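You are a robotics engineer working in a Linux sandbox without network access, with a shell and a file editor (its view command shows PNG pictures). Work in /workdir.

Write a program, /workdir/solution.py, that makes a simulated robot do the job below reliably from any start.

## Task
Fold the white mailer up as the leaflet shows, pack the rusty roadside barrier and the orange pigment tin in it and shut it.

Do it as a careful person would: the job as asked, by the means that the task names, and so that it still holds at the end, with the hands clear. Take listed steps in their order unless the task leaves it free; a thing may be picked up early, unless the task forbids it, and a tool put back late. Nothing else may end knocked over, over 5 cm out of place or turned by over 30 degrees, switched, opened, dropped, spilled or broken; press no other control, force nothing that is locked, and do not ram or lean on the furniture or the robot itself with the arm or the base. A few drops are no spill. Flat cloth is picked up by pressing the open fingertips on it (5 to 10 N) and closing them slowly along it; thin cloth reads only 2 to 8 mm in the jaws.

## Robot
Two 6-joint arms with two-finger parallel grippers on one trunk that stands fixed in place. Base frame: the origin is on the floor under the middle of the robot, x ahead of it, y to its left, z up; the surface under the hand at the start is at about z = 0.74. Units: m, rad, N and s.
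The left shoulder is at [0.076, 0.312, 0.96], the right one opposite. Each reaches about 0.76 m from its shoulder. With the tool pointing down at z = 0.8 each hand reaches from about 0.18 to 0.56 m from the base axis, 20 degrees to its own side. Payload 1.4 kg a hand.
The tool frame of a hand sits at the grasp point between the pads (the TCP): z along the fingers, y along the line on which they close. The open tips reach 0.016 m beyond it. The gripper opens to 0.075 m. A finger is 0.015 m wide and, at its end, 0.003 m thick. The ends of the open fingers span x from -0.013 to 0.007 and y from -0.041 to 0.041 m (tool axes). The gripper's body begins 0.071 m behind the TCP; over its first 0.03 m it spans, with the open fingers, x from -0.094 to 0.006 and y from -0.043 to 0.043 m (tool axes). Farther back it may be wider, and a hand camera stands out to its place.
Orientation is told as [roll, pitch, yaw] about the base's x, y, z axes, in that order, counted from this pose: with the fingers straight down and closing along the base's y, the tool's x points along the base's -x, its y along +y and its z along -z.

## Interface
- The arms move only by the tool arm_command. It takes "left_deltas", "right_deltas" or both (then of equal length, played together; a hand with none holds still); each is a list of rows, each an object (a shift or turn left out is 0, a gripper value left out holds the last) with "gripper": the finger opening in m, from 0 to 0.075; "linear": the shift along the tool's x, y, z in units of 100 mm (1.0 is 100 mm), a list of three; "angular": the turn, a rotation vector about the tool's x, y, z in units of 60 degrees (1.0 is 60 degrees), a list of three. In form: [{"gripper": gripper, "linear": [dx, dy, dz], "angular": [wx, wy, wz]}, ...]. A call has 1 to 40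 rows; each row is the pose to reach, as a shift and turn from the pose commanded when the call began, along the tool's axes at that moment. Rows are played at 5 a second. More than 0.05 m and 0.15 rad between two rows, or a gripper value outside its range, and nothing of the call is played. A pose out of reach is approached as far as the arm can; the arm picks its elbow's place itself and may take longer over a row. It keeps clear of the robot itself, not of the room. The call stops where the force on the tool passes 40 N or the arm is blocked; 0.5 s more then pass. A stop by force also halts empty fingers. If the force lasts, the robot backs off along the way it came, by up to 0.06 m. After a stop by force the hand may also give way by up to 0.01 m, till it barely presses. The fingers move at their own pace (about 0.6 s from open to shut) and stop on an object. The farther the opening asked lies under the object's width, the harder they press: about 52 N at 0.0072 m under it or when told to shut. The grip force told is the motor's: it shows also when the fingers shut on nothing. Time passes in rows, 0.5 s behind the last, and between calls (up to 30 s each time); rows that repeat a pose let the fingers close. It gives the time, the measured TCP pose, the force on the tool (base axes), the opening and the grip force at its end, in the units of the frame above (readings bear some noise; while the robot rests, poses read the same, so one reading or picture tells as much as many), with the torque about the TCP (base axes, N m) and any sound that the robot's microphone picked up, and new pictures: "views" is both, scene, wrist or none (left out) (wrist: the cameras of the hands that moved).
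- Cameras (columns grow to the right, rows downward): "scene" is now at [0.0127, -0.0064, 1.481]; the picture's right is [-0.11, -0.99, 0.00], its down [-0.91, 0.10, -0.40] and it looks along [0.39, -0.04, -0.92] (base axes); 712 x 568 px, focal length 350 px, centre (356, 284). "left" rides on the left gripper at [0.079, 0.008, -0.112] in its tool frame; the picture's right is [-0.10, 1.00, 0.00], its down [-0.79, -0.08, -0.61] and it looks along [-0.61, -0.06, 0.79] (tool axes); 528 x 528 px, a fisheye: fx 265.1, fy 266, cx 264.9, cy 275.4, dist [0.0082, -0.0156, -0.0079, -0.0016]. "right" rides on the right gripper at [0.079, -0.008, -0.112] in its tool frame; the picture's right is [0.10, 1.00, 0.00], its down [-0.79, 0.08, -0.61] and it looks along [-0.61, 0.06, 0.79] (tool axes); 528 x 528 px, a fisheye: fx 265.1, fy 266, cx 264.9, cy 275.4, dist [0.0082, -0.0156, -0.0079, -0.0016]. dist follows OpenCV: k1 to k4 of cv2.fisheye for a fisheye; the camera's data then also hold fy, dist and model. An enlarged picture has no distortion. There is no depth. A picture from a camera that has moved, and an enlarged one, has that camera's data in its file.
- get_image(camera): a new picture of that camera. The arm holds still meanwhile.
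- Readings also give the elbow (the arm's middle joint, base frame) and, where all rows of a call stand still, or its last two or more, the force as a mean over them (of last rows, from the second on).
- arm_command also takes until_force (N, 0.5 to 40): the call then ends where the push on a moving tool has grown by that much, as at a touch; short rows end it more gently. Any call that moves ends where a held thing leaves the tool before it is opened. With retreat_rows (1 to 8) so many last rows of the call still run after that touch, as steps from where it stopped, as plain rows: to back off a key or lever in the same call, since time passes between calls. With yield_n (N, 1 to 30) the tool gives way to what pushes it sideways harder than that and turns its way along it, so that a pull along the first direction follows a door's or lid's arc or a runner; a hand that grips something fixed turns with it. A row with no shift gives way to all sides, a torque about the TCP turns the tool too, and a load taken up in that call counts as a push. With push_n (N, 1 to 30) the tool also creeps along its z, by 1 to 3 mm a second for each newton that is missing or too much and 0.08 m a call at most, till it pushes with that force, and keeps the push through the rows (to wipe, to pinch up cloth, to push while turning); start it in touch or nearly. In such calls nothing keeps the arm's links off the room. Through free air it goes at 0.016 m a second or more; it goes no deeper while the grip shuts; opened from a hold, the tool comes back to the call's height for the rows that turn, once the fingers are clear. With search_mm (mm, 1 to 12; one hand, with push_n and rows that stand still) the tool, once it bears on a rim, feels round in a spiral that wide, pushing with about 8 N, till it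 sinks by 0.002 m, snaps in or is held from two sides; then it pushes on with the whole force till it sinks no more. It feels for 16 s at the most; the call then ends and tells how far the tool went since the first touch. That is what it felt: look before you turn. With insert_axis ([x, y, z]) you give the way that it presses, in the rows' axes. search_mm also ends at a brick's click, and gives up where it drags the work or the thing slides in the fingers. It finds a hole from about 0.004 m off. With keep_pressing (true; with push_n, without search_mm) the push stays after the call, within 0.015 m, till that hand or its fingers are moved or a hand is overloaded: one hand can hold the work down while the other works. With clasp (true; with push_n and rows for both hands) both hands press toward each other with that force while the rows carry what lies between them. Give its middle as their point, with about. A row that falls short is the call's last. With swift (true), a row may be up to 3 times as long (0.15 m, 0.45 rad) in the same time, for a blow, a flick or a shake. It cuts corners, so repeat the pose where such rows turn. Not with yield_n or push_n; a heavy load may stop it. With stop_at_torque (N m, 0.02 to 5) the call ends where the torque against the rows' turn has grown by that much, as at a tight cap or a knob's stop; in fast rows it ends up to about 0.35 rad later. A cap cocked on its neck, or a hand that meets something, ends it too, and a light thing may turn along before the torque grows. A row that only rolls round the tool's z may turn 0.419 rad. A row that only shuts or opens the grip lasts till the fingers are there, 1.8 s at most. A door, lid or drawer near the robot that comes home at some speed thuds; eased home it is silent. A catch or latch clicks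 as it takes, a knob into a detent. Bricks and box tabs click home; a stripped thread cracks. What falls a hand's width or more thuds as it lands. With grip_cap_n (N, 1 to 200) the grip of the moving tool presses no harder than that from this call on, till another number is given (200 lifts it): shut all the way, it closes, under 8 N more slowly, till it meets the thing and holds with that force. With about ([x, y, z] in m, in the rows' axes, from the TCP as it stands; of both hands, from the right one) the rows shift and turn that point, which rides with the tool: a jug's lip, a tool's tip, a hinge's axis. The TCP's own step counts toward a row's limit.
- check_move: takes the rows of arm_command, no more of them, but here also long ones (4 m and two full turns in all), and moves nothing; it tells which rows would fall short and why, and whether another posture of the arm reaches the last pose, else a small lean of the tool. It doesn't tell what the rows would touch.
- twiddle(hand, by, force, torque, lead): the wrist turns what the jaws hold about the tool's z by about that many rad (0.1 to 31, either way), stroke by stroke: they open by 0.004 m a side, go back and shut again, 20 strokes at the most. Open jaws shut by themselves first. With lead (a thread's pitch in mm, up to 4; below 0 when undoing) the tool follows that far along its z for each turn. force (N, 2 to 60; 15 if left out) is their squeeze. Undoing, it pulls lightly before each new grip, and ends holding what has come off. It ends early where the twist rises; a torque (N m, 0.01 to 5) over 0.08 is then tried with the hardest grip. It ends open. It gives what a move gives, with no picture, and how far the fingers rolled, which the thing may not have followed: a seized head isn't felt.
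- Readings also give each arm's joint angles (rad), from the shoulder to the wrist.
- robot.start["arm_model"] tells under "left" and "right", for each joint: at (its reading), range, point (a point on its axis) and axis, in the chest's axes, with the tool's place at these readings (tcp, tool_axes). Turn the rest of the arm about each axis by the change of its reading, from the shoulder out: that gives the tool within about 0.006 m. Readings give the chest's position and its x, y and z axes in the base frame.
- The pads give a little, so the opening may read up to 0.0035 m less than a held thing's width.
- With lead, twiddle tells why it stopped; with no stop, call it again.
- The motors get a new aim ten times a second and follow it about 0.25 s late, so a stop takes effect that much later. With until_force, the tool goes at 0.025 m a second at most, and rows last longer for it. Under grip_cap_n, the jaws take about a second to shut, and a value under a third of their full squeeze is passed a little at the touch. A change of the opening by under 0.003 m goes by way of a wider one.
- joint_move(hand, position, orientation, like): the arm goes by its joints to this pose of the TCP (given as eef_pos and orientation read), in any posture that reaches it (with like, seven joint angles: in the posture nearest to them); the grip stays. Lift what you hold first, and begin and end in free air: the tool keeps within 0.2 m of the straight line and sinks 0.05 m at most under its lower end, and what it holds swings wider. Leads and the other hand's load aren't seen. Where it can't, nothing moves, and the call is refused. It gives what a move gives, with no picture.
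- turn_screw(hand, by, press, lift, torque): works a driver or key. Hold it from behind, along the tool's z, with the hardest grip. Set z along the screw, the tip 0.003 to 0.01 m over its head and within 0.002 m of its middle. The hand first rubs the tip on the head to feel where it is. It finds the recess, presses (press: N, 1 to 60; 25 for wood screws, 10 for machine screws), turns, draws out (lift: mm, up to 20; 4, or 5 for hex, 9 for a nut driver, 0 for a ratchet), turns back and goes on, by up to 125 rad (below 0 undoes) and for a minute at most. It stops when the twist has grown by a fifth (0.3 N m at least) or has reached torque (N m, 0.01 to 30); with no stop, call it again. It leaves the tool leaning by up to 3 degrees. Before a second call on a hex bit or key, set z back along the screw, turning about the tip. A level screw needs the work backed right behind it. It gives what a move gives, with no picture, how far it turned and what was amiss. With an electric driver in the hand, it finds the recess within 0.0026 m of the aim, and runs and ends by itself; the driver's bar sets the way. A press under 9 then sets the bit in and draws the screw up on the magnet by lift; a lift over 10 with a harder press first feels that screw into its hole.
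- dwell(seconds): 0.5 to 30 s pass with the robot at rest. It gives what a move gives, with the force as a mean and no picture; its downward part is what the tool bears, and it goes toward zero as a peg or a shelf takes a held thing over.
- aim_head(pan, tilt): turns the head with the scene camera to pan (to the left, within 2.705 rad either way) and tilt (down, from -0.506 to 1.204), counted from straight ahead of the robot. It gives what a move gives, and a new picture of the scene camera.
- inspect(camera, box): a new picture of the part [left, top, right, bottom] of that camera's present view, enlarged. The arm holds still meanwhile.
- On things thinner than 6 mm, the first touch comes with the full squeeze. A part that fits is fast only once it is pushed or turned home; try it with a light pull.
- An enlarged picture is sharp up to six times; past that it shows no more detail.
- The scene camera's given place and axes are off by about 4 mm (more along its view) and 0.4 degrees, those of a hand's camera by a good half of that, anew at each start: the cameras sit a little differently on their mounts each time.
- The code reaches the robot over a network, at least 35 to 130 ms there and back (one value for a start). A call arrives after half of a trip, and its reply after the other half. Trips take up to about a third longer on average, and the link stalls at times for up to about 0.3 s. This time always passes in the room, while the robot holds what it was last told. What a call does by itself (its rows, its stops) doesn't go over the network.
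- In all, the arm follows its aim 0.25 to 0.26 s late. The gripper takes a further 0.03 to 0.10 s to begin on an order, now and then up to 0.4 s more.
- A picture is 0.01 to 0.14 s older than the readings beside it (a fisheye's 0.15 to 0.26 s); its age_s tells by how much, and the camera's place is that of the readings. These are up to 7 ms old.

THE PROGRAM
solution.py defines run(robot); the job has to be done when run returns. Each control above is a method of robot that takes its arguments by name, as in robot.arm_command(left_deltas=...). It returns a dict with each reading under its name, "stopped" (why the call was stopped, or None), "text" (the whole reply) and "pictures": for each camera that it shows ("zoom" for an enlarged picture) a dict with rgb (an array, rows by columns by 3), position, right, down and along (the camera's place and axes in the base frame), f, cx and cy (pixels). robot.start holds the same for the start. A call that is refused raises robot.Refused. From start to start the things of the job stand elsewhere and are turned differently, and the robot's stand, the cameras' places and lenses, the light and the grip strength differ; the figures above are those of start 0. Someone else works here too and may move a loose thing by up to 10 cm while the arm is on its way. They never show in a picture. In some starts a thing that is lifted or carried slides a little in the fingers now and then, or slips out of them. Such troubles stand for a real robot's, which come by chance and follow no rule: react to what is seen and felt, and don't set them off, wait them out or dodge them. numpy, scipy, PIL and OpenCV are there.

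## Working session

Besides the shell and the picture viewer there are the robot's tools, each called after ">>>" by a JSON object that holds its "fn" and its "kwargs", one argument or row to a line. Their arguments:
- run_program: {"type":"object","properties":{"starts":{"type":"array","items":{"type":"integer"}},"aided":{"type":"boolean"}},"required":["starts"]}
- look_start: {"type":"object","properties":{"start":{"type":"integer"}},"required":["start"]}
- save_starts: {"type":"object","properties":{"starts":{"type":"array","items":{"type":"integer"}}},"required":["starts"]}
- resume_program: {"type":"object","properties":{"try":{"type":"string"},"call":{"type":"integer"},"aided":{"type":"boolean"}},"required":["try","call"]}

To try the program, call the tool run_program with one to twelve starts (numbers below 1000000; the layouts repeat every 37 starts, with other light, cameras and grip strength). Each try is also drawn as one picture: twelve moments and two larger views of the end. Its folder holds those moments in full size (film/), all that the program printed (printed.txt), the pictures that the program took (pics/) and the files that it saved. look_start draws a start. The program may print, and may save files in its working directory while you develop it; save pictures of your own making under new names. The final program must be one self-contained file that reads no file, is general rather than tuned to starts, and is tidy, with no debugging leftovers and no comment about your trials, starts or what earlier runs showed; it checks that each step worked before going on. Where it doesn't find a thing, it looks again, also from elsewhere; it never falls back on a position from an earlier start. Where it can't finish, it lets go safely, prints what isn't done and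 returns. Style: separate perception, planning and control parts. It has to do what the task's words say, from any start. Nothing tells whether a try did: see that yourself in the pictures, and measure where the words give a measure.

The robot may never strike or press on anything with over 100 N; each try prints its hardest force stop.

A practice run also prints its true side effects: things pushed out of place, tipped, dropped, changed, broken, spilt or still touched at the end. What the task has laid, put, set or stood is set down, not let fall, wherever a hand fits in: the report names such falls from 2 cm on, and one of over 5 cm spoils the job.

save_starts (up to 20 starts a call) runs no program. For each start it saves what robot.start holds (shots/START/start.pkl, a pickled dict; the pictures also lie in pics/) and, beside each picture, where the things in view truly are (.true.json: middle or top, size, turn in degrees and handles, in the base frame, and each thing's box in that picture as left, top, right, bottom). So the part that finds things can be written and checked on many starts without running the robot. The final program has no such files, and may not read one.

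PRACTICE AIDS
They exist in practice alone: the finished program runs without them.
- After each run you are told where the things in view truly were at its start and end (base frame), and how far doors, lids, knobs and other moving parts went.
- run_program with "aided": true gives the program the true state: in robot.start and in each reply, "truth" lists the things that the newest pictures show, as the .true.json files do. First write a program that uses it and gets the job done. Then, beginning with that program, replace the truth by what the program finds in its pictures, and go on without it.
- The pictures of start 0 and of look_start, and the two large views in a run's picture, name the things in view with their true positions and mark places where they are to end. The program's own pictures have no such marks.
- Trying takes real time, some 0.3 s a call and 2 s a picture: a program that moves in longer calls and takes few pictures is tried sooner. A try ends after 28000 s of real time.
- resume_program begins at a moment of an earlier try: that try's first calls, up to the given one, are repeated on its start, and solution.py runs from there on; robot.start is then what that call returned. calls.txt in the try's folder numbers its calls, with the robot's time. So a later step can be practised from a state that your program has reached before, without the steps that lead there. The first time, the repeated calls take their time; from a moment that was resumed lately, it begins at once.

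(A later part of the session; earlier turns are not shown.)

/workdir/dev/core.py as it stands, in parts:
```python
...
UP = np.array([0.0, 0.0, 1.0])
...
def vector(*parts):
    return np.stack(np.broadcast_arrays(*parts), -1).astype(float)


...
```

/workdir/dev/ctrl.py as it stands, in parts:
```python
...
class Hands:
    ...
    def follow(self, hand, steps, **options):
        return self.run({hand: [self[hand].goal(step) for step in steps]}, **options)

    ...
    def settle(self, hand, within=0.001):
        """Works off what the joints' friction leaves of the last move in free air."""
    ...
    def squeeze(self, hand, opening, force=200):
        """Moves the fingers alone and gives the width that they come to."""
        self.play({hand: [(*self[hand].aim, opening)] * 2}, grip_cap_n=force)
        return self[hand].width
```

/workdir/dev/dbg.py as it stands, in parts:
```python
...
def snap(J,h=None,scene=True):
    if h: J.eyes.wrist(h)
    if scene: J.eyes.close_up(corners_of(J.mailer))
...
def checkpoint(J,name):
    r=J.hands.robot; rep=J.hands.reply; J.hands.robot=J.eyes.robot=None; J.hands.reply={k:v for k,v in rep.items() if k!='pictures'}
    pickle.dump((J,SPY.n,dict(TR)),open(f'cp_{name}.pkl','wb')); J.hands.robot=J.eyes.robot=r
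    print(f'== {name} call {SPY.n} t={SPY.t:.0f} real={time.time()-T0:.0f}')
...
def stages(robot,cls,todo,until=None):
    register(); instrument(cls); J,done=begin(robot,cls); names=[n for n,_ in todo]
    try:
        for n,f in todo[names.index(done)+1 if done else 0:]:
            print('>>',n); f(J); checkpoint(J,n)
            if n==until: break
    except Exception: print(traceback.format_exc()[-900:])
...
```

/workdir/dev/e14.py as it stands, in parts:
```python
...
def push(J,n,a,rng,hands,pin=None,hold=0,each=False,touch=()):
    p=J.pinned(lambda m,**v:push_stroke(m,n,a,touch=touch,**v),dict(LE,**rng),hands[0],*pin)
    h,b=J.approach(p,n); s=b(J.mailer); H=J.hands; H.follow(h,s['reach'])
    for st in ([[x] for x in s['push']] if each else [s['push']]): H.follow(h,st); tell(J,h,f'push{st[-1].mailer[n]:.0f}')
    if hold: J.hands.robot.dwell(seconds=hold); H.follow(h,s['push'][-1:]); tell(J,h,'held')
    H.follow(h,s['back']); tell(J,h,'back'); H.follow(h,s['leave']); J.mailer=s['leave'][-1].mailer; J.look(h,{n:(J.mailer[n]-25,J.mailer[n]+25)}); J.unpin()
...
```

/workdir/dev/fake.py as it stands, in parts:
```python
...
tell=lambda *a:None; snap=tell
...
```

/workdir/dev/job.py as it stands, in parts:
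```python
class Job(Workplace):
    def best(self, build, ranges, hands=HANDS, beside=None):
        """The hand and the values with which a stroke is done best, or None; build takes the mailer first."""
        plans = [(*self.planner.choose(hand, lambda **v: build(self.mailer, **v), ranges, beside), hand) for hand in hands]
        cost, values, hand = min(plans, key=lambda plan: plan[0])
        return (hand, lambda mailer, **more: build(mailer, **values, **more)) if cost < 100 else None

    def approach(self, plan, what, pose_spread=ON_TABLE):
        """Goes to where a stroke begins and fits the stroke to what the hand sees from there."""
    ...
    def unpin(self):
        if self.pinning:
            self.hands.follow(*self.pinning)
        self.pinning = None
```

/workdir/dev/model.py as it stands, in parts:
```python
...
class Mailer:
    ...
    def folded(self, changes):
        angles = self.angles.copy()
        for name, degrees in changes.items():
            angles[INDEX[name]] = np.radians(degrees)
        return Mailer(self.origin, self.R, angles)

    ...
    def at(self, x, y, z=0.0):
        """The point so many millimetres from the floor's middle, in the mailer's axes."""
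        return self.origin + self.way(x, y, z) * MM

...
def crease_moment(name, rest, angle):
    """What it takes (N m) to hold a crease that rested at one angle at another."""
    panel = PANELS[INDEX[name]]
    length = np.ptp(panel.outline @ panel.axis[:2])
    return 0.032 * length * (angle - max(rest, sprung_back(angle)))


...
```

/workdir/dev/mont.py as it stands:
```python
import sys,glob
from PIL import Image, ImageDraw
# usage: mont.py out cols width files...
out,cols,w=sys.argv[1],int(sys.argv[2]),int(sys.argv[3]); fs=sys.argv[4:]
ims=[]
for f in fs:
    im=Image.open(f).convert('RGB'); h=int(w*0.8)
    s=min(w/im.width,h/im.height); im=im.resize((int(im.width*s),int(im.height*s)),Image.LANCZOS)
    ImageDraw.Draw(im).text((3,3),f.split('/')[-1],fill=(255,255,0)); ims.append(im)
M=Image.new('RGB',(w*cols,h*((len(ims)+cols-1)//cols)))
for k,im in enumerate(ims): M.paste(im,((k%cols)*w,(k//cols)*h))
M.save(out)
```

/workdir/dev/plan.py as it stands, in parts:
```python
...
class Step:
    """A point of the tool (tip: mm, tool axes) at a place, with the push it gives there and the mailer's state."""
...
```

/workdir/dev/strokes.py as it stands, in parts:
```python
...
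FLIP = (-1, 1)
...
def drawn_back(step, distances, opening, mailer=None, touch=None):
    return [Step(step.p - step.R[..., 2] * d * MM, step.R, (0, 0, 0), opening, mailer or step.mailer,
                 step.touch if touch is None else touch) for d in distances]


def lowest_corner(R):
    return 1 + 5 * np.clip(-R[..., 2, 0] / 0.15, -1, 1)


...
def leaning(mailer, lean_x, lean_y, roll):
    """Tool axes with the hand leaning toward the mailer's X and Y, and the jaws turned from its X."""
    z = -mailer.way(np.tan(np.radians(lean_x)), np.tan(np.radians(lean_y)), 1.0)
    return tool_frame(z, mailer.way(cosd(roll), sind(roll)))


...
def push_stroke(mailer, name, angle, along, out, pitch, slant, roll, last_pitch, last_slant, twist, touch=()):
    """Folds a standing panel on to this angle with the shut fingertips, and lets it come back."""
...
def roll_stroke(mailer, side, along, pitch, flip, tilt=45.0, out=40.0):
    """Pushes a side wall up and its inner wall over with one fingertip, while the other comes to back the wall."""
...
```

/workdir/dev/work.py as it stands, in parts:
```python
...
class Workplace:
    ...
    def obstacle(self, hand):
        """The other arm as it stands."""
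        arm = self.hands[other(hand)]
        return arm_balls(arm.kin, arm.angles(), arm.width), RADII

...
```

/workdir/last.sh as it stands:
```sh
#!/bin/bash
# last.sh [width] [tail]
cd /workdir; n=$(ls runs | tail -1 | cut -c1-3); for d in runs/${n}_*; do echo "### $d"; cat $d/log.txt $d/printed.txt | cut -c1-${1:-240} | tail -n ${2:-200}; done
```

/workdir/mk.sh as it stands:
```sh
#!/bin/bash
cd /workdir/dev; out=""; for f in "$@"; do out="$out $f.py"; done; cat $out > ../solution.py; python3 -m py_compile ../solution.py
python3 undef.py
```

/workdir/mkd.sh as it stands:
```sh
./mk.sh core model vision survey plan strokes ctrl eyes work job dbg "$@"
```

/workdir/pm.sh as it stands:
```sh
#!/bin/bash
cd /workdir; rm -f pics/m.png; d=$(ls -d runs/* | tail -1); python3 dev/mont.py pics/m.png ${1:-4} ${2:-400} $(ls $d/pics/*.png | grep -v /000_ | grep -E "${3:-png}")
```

```bash
cd /workdir; ./last.sh; ./pm.sh 4 400
```

```text
### runs/033_start2
>> flat
  plan L 0.0 along=-21 out=42 pitch=-1 flip=0
  plan R 3.8 x=80 y=43 lean_x=35 lean_y=-8 roll=-180
  [159] look 343/356 [0.  0.  0.6] front=66 Linner=74 @387.2,136.3,-74.1 | front=67 Linner=75? @387,139,-74
  [160] pinned R tip[83, 47, 1] err[3, 0, -2] w=0.0 F[0, 1, 20] | front=67 Linner=75? @387,139,-74
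  [162] look 312/325 [-0.   0.   0.3] front=66 Lwall=-2 Linner=75 Rwall=-2 @389.2,133.2,-74.3 | front=67 Linner=74 @387,139,-74
  [166] led L tip[-23, -64, 42] err[-2, -1, -2] w=2.4 F[-6, -5, 0] | front=88 Linner=74? @386,138,-74
  [167] press103 L tip[-25, -44, 42] err[-4, 4, -1] w=11.3 F[-3, -6, 0] | front=108 Linner=74? @388,140,-75
  [168] press118 L tip[-20, -17, 40] err[0, 16, 0] w=18.6 F[-5, -8, 3] | front=133 Linner=74? @390,142,-76
  [169] press133 L tip[-20, -11, 36] err[1, 10, 2] w=25.9 F[-3, -8, 6] | front=138 Lfe=-6 Linner=74? Rfe=-6 @390,142,-76
  [170] press148 L tip[-20, -6, 32] err[1, 5, 6] w=30.5 F[-4, -9, 12] | front=143 Lfe=-16 Linner=74? Rfe=-16 @390,142,-76
  [171] press163 L tip[-20, -3, 29] err[1, 1, 13] w=33.5 F[-1, -5, 17] | front=146 Lfe=-25 Linner=74? Rfe=-25 @390,142,-76
  [172] press178 L tip[-19, 0, 24] err[2, 2, 19] w=33.5 F[-1, -4, 19] | front=153 Lfe=-48 Linner=74? Rfe=-48 @390,142,-76
   !! call 175 stopped: stopped in row 14 (left hand): the held thing left the tool; the commanded pose is now the measured one
  [175] ease L tip[-21, -45, 52] err[0, 0, 0] w=7.6 F[4, 2, -1] | front=97 Lfe=-34 Linner=74? Rfe=-34 @393,143,-77
  [178] look 352/392 [ 0.2  0.4 -0.6] front=87 Linner=75 @394.9,140.0,-77.7 | front=88 Lfe=-34 Linner=74 Rfe=-34 @393,143,-77
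== flat call 179 t=362 real=98
>> ear
  plan L 2.3 roll=180 twist=14 slant=17 last_slant=14 pitch=89 last_pitch=111 along=9 out=39
  plan R 0.2 x=47 y=-15 lean_x=8 lean_y=-4 roll=145
  [184] look 243/279 [0.  0.  1.7] front=87 back=-2 Lfe=2 Lbe=-2 Lwall=-3 Linner=76 Rwall=-2 @392.4,138.4,-77.0 | front=88 Lfe=-34 Linner=74? Rfe=-34 @393,143,-77
  [185] pinned R tip[48, -22, 1] err[1, -6, -1] w=0.0 F[0, 1, 22] | front=88 Lfe=-34 Linner=74? Rfe=-34 @393,143,-77
  [187] look 217/247 [-0.   0.   0.2] front=86 back=-2 Lwall=-2 Linner=75 Rwall=-2 @395.7,139.7,-77.6 | front=88 Lfe=-34 Linner=74 Rfe=-34 @393,143,-77
  [189] push1 L tip[-131, -75, 22] err[3, -8, -2] w=0.0 F[0, -2, 2] | front=84 Lfe=-7 Linner=74 Rfe=-34 @393,143,-77
  [190] push20 L tip[-130, -56, 25] err[3, -2, 0] w=0.0 F[2, -4, 1] | front=84 Lfe=23 Linner=74 Rfe=-34 @393,143,-77
  [191] push39 L tip[-126, -45, 25] err[4, -4, -1] w=0.0 F[-2, -7, 1] | front=88 Lfe=39 Linner=74 Rfe=-34 @393,143,-77
  [192] push58 L tip[-117, -35, 26] err[4, -5, -1] w=0.0 F[-1, -3, 1] | front=89 Lfe=59 Linner=74 Rfe=-34 @393,143,-77
  [193] push76 L tip[-104, -24, 29] err[6, -1, 1] w=0.0 F[-3, -2, 3] | front=89 Lfe=85 Linner=74 Rfe=-34 @393,143,-77
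  [194] push95 L tip[-88, -22, 29] err[7, -3, 1] w=0.0 F[-2, -2, -1] | front=88 Lfe=107 Linner=74 Rfe=-34 @393,143,-77
  [195] push114 L tip[-72, -28, 30] err[9, -7, 2] w=0.0 F[-3, -3, 2] | front=85 Lfe=129 Linner=74 Rfe=-34 @393,143,-77
  [196] push133 L tip[-60, -39, 29] err[8, -11, 1] w=0.0 F[-2, -3, 1] | front=81 Lfe=150 Linner=74 Rfe=-34 @393,143,-77
  [197] push152 L tip[-53, -53, 28] err[6, -15, 0] w=0.0 F[-1, 1, -1] | front=81 Lfe=172 Linner=74 Rfe=-34 @393,143,-77
  [198] back L tip[-103, -24, 28] err[4, -3, 0] w=0.0 F[1, 1, -1] | front=81 Lfe=90 Linner=74 Rfe=-34 @393,143,-77
  [201] look 491/568 [-0.  -0.7 -0.2] front=80 Lfe=89 Linner=75 Rfe=2 @395.3,142.2,-77.7 | front=81 Lfe=90 Linner=74 Rfe=-34 @393,143,-77
== ear call 202 t=410 real=190
>> side
  plan L 0.0 along=0 out=35 pitch=0 flip=-0
  plan R 0.5 x=54 y=-6 lean_x=14 lean_y=-3 roll=120
  [205] look 297/325 [-0.  -0.  -0.6] front=79 Lfe=91 Linner=75 Rfe=2 @396.5,140.2,-77.7 | front=81 Lfe=90 Linner=74? Rfe=-34 @393,143,-77
  [206] pinned R tip[52, -14, 0] err[2, -5, -3] w=0.0 F[1, -1, 22] | front=81 Lfe=90 Linner=74? Rfe=-34 @393,143,-77
  [208] look 184/202 [ 0. -0.  0.] front=79 Lfe=91 Linner=75 Lwing=2 Rfe=2 @396.5,139.9,-77.6 | front=81 Lfe=90 Linner=74 Rfe=-34 @393,143,-77
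  [211] gripped L tip[-179, -4, 32] err[1, -4, -2] w=2.2 F[-1, -1, 0] | front=81 Lfe=90 Linner=74 Rfe=-34 @393,143,-77
  [212] led L tip[-155, -2, 70] err[1, -2, 1] w=1.9 F[1, 6, -1] | front=81 Lfe=90 Lwall=32 Linner=67 Rfe=-34 @394,144,-77
  [215] look 514/547 [ 0.1  0.  -0.2] front=80 Lfe=89 Lwall=24 Linner=70 Rfe=2 @395.7,141.3,-77.9 | front=81 Lfe=90 Lwall=26 Linner=67 Rfe=-34 @394,144,-77
== side call 215 t=439 real=253
>> roll
  plan L 0.0 along=-1 pitch=0 flip=-0
  [217] look 223/254 [-0.  -0.   0.2] front=80 Lfe=89 Lwall=22 Ltop=-2 Linner=70 Rfe=2 Rwall=-2 @396.8,142.0,-77.9 | front=81 Lfe=90 Lwall=26 Linner=67 Rfe=-34 @394,144,-77
  [218] reach L tip[-186, -5, 44] err[3, -4, -1] w=68.0 F[-2, 1, 0] | front=81 Lfe=90 Lwall=25 Linner=70 Rfe=-34 @394,144,-77
  [219] o=68 L tip[-148, -5, 66] err[7, -4, 1] w=68.0 F[-2, 1, -2] | front=81 Lfe=90 Lwall=37 Ltop=2 Linner=87 Rfe=-34 @394,144,-77
  [220] o=62 L tip[-91, -3, 67] err[4, -1, 1] w=62.1 F[-5, 4, -2] | front=81 Lfe=90 Lwall=72 Ltop=2 Linner=87 Rfe=-34 @394,144,-77
  [221] o=51 L tip[-78, -4, 60] err[4, -3, -1] w=51.6 F[-3, 3, -1] | front=81 Lfe=90 Lwall=89 Ltop=2 Linner=89 Rfe=-34 @394,144,-77
  [222] o=42 L tip[-79, -4, 55] err[4, -2, -1] w=41.3 F[-1, -4, -1] | front=81 Lfe=90 Lwall=90 Ltop=4 Linner=107 Rfe=-34 @394,144,-77
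  [224] o=35 L tip[-80, -3, 48] err[4, -2, -3] w=34.8 F[-2, -3, 2] | front=81 Lfe=92 Lwall=91 Ltop=6 Linner=124 Rfe=-34 @394,144,-77
  [225] o=27 L tip[-85, -3, 44] err[2, -2, 2] w=25.7 F[1, -1, 7] | front=81 Lfe=90 Lwall=90 Ltop=12 Linner=132 Rfe=-34 @394,144,-77
  [227] o=19 L tip[-88, -3, 43] err[1, -2, 9] w=19.7 F[-1, 3, 11] | front=81 Lfe=90 Lwall=90 Ltop=26 Linner=129 Rfe=-34 @394,144,-77
  [228] o=10 L tip[-91, -3, 38] err[4, -2, 11] w=12.7 F[-3, -2, 12] | front=81 Lfe=90 Lwall=90 Ltop=45 Linner=126 Rfe=-34 @394,144,-77
  [230] squeezed L tip[-93, -3, 37] err[2, -2, 10] w=7.8 F[-2, -1, 11] | front=82 Lfe=90 Lwall=90 Ltop=55 Linner=125 Rfe=-34 @394,144,-77
== sq call 232 t=459 real=303
  [233] open L tip[-93, -3, 38] err[3, -2, 11] w=30.0 F[-1, 0, 0] | front=82 Lfe=90 Lwall=90 Ltop=40 Linner=117 Rfe=-34 @394,144,-77
  [234] left L tip[-93, -3, 97] err[2, -1, 0] w=30.0 F[1, 3, -2] | front=82 Lfe=88 Lwall=51 Ltop=26 Linner=77 Rfe=-34 @394,144,-77
== roll call 236 t=463 real=316
```

```bash
cd /workdir
cat > dev/e17.py <<'E'
def nudge(J):
    n='front'; H=J.hands
    p=J.best(lambda m,**v:push_stroke(m,n,97,**v),dict(roll=(-180,180),twist=(-10,10),slant=(12,50,22,15),last_slant=(15,50),pitch=(-45,45,0,30),last_pitch=(-45,45,0,30),along=(-80,-20,-50,20),out=(40,55,50,10)),['left'],J.obstacle('left'))
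    h,b=J.approach(p,n); s=b(J.mailer); H.follow(h,s['reach']+s['push']); tell(J,h,'nudged'); H.follow(h,s['back']+s['leave']); tell(J,h,'off')
def roll(J):
    p=J.best(lambda m,**v:roll_stroke(m,'left',**v),dict(along=(-30,-15,-22,10),pitch=(-35,35,0,20),flip=FLIP),['left'],J.obstacle('left'))
    h,b=J.approach(p,'roll'); s=b(J.mailer); H=J.hands; H.follow(h,s['reach']+s['over']); tell(J,h,'over')
    for k,st in enumerate(s['home']):
        H.follow(h,[st],grip_cap_n=25); tell(J,h,f"o={st.opening:.0f}")
    w=H.squeeze(h,0); tell(J,h,'squeezed'); snap(J,h); checkpoint(J,'sq'); H.squeeze(h,min(w+22,75)); tell(J,h,'open')
    for st in s['leave']: st.opening=min(w+22,75)
    H.follow(h,s['leave']); tell(J,h,'left'); snap(J,h)
def run(robot):
    stages(robot,Job,[('side',0),('nudge',nudge),('roll',roll)])
E
./mkd.sh e17; echo /workdir/runs/033_start2/cp_side.pkl > resume.txt; WHY=8 python3 dev/fake.py $(cat resume.txt)
```

```text
>> nudge
  plan L 1.0 roll=147 twist=8 slant=17 last_slant=40 pitch=5 last_pitch=-10 along=-61 out=54 0.8s
== nudge call 218 t=11 real=1
>> roll
  plan L 0.0 along=-22 pitch=0 flip=-1 1.0s
== sq call 224 t=26 real=2
== roll call 226 t=29 real=2
```

>>> {"fn": "resume_program", "kwargs": {
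  "try": "033_start2",
  "call": 215,
  "aided": true
}}

```text
start 2: the program ran to its end; ended at 472 s after 17 calls; force stops 0; side effects: order box is still touched; picture: runs/034_start2/film.png
truly, at the start (base frame, m): white mailer middle [0.426, 0.18, 0.741], turned -42.0 degrees; rusty roadside barrier middle [0.4, -0.359, 0.752], turned 166.0 degrees; white mailer inside top [0.429, 0.183, 0.743], turned -42.0 degrees; orange pigment tin middle [0.401, -0.219, 0.749], turned 87.0 degrees; white mailer right front ear middle [0.454, 0.03, 0.741], turned to -0.0 degrees (shut 90.0, open 0.0); white mailer left inner wall middle [0.277, 0.317, 0.741], turned to 0.0 degrees (shut 90.0, open 0.0); white mailer left wall top middle [0.303, 0.293, 0.741], turned to 0.0 degrees (shut 90.0, open 0.0); white mailer left back ear middle [0.398, 0.331, 0.741], turned to 0.0 degrees (shut 90.0, open 0.0); white mailer left outer wall middle [0.329, 0.269, 0.741], turned to 0.0 degrees (shut 90.0, open 0.0); mailer leaflet middle [0.687, -0.216, 0.873], turned -95.0 degrees; white mailer front wall middle [0.363, 0.111, 0.741], turned to 0.0 degrees (shut 90.0, open 0.0); white mailer left lid wing middle [0.47, 0.394, 0.741], turned to 0.0 degrees (shut 90.0, open 0.0); white mailer right inner wall middle [0.576, 0.044, 0.741], turned to 0.0 degrees (shut 90.0, open 0.0); white mailer right wall top middle [0.549, 0.068, 0.741], turned to 0.0 degrees (shut 90.0, open 0.0); white mailer right outer wall middle [0.523, 0.092, 0.741], turned to 0.0 degrees (shut 90.0, open 0.0); white mailer left front ear middle [0.273, 0.194, 0.741], turned to -0.0 degrees (shut 90.0, open 0.0)
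truly, at the end (base frame, m): white mailer middle [0.394, 0.144, 0.741], turned -77.0 degrees; rusty roadside barrier middle [0.4, -0.359, 0.752], turned 166.0 degrees; white mailer inside top [0.398, 0.145, 0.743], turned -77.0 degrees; orange pigment tin middle [0.401, -0.219, 0.749], turned 87.0 degrees; white mailer left inner wall middle [0.369, 0.253, 0.812], turned to 78.8 degrees (shut 90.0, open 0.0); white mailer left wall top middle [0.363, 0.281, 0.795], turned to 25.7 degrees (shut 90.0, open 0.0); white mailer right outer wall middle [0.422, 0.016, 0.742], turned to 0.1 degrees (shut 90.0, open 0.0); white mailer left front ear middle [0.338, 0.229, 0.774], turned to 89.0 degrees (shut 90.0, open 0.0); white mailer front wall middle [0.333, 0.13, 0.774], turned to 87.9 degrees (shut 90.0, open 0.0); white mailer left outer wall middle [0.367, 0.26, 0.767], turned to 50.6 degrees (shut 90.0, open 0.0); white mailer right front ear middle [0.344, 0.012, 0.772], turned to -33.8 degrees (shut 90.0, open 0.0); white mailer right wall top middle [0.43, -0.019, 0.742], turned to -0.1 degrees (shut 90.0, open 0.0); white mailer back wall middle [0.486, 0.165, 0.742], turned to 0.0 degrees (shut 90.0, open 0.0); white mailer right back ear middle [0.511, 0.045, 0.742], turned to 0.5 degrees (shut 90.0, open 0.0); white mailer right inner wall middle [0.438, -0.053, 0.742], turned to -0.0 degrees (shut 90.0, open 0.0); white mailer left back ear middle [0.457, 0.284, 0.742], turned to 0.4 degrees (shut 90.0, open 0.0)
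truly, parts that move: white mailer right front ear turns from 90 (shut) to 0 (open) degrees: -0 at the start, -52 to -0 on the way, -33.8 at the end; white mailer left inner wall turns from 90 (shut) to 0 (open) degrees: 0 at the start, 0 to 139.7 on the way, 78.8 at the end; white mailer left wall top turns from 90 (shut) to 0 (open) degrees: 0 at the start, 0 to 54.6 on the way, 25.7 at the end; white mailer left back ear turns from 90 (shut) to 0 (open) degrees: 0 at the start, 0 to 0.4 on the way, 0.4 at the end; white mailer left outer wall turns from 90 (shut) to 0 (open) degrees: 0 at the start, 0 to 90.5 on the way, 50.6 at the end; white mailer front wall turns from 90 (shut) to 0 (open) degrees: 0 at the start, 0 to 154.1 on the way, 87.9 at the end; white mailer left lid wing turns from 90 (shut) to 0 (open) degrees: 0 at the start, 0 to 0 on the way, 0 at the end; white mailer right inner wall turns from 90 (shut) to 0 (open) degrees: 0 at the start, 0 to 0 on the way, -0 at the end
```

```bash
cd /workdir; ./last.sh; ./pm.sh 4 400; grep -i -E "sound|click|heard" $(ls -d runs/* | tail -1)/texts.txt
```

```text
### runs/034_start2
>> nudge
  plan L 1.0 roll=147 twist=8 slant=17 last_slant=40 pitch=5 last_pitch=-10 along=-61 out=54
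  [217] look 169/217 [0.  0.  0.4] front=80 Lfe=90 Lwall=24 Ltop=-2 Linner=70 Rfe=2 Rwall=-2 @395.5,137.9,-77.5 | front=81 Lfe=90 Lwall=26 Linner=67 Rfe=-34 @394,144,-77
  [218] nudged L tip[-55, -65, 51] err[2, -4, -1] w=0.0 F[-3, -3, 0] | front=92 Lfe=90 Lwall=26 Linner=67 Rfe=-34 @394,144,-77
  [219] off L tip[-60, -119, 116] err[4, 0, 3] w=0.0 F[-1, 1, -2] | front=88 Lfe=90 Lwall=26 Linner=67 Rfe=-34 @394,144,-77
== nudge call 219 t=451 real=233
>> roll
  plan L 0.0 along=-22 pitch=0 flip=-1
  [221] look 215/264 [-0.  -0.   0.1] front=80 Lfe=90 Lwall=24 Ltop=-2 Linner=70 Rfe=2 Rwall=-2 @396.7,142.8,-77.7 | front=88 Lfe=90 Lwall=26 Linner=67 Rfe=-34 @394,144,-77
  [222] over L tip[-81, -24, 48] err[4, -2, -3] w=37.8 F[1, 2, 1] | front=88 Lfe=90 Lwall=88 Ltop=5 Linner=125 Rfe=-34 @394,144,-77
  [223] o=27 L tip[-84, -25, 39] err[3, -2, -2] w=26.7 F[0, 1, 4] | front=88 Lfe=90 Lwall=90 Ltop=7 Linner=140 Rfe=-34 @394,144,-77
  [224] o=19 L tip[-87, -25, 37] err[2, -2, 3] w=19.7 F[-2, 0, 7] | front=88 Lfe=90 Lwall=90 Ltop=20 Linner=137 Rfe=-34 @394,144,-77
  [225] o=10 L tip[-91, -24, 35] err[4, -2, 8] w=15.7 F[0, 0, 11] | front=88 Lfe=90 Lwall=90 Ltop=32 Linner=134 Rfe=-34 @394,144,-77
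  [226] squeezed L tip[-93, -25, 33] err[3, -3, 7] w=8.1 F[-1, -1, 9] | front=88 Lfe=90 Lwall=90 Ltop=54 Linner=125 Rfe=-34 @394,144,-77
== sq call 228 t=467 real=273
  [229] open L tip[-92, -25, 34] err[3, -3, 7] w=30.0 F[0, 0, 1] | front=88 Lfe=90 Lwall=89 Ltop=40 Linner=120 Rfe=-34 @394,144,-77
  [230] left L tip[-93, -23, 97] err[2, 0, 0] w=30.0 F[1, 0, -2] | front=88 Lfe=89 Lwall=51 Ltop=26 Linner=79 Rfe=-34 @394,144,-77
== roll call 232 t=471 real=284
```

```bash
cd /workdir
sed -i 's/return 0.032 \* length/return 0.012 * length/' dev/model.py
cat > dev/e18.py <<'E'
def top_stroke(m,y,lean_x,lean_y,roll):
    R=leaning(m,lean_x,lean_y,roll)
    def step(h,f=0,speed=0.05): return Step(m.at(-93.5,y,72+h),R,vector(lowest_corner(R),0,16),0,m,('left top','left inner','left wall'),-f*UP,speed)
    return {'hover':drawn_back(step(8),(50,25,0),0),'land':[step(0,0,0.02)],'press':[step(-2,f,0.03) for f in (8,16,24,32)]}
def press(J):
    H=J.hands; J.mailer=J.mailer.folded({'left wall':90,'left top':54,'left inner':125,'front':88}); J.unpin(); J.pinning=('left',[])
    h,b=J.approach(J.best(top_stroke,dict(y=(20,48),lean_x=(-10,45,0,30),lean_y=(-20,45,0,30),roll=(-180,180)),['right'],J.obstacle('right')),'top')
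    s=b(J.mailer); H.follow(h,s['hover']); H.settle(h); H.follow(h,s['land']); tell(J,h,'land'); snap(J,h)
    H.follow(h,s['press'][:1]); tell(J,h,'8')
    H.squeeze('left',11); tell(J,'left','loose')
    for st in s['press'][1:]: H.follow(h,[st]); tell(J,h,f'{-st.push[2]}')
    snap(J,h); H.squeeze('left',30); tell(J,'left','open'); H.follow(h,s['hover'][::-1]); tell(J,h,'off'); snap(J,h)
def run(robot):
    stages(robot,Job,[('sq',0),('press',press)])
E
./mkd.sh e18; echo /workdir/runs/034_start2/cp_sq.pkl > resume.txt; WHY=8 python3 dev/fake.py $(cat resume.txt)
```

```text
>> press
  plan R 190.1 y=48 lean_x=43 lean_y=4 roll=180 0.5s
hover: far-0.32, far-0.34 finger/arm:0.7, far-0.37 finger/arm:0.2
land: far-0.36 finger/arm:0.5
press: far-0.36 body/arm:0.5, far-0.36 body/arm:0.5, far-0.36 body/arm:0.5, far-0.36 body/arm:0.5
Traceback (most recent call last):
  File "<string>", line 1503, in stages
  File "<string>", line 1522, in press
  File "<string>", line 1339, in approach
sol.Stuck: no hand can get at top
```

```bash
cd /workdir; ls; wc -l dev/*.py
```

```text
__pycache__
dev
last.sh
mk.sh
mkd.sh
pics
pm.sh
resume.txt
runs
shots
solution.py
start0
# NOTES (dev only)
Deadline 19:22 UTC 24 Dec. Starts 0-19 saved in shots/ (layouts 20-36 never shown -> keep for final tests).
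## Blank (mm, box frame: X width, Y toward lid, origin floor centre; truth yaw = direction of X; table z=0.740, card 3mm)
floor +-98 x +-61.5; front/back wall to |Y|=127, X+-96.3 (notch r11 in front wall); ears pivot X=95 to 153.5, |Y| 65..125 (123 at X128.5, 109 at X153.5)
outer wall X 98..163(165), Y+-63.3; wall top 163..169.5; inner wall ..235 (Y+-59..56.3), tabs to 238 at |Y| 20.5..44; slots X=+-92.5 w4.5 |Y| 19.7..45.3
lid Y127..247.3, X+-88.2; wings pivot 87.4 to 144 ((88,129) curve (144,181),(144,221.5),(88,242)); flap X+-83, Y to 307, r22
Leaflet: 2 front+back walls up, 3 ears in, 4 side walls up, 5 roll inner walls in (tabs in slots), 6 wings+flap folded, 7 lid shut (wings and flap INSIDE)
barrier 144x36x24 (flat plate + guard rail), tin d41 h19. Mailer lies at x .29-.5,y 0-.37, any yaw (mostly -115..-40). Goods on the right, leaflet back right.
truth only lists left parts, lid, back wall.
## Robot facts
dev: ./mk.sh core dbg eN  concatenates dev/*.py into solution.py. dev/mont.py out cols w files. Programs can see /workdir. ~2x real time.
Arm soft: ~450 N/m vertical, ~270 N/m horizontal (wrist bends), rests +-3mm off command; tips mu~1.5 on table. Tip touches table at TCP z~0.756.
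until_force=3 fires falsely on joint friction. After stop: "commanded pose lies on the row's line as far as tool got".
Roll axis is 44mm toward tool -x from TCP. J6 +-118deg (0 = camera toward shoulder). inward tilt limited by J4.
Finger (tool mm): straight edge x=+7; tip x -5..7 at z=+16; 45deg slope to x=-55 at z=-40, curving to x=-95 at z=-55; base z=-68. thickness 3 at tip, 8 at 28mm, 17 at 55, 26 at 75 (outer side). body y+-45, z -71..-100; motor cyl r30 at x=-44; camera cube 25mm at (85,0,-125) on stalk. True tip was ~10mm off reading.
   129 dev/core.py
   125 dev/ctrl.py
    96 dev/dbg.py
    12 dev/e10.py
    15 dev/e11.py
    20 dev/e12.py
    11 dev/e13.py
    32 dev/e14.py
    19 dev/e15.py
    20 dev/e16.py
    14 dev/e17.py
    14 dev/e18.py
   141 dev/eyes.py
    24 dev/fake.py
    93 dev/job.py
    30 dev/lib.py
   149 dev/model.py
    12 dev/mont.py
   201 dev/plan.py
   162 dev/strokes.py
   115 dev/survey.py
    18 dev/t10.py
    28 dev/t11.py
     8 dev/t12.py
    15 dev/t13.py
    13 dev/t14.py
    22 dev/t15.py
    22 dev/t16.py
    10 dev/t17.py
    27 dev/t18.py
     9 dev/t19.py
    28 dev/t20.py
    30 dev/t21.py
     8 dev/t9.py
    15 dev/top.py
     8 dev/undef.py
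    20 dev/util.py
   218 dev/vision.py
    19 dev/why.py
    86 dev/work.py
  2038 total
```

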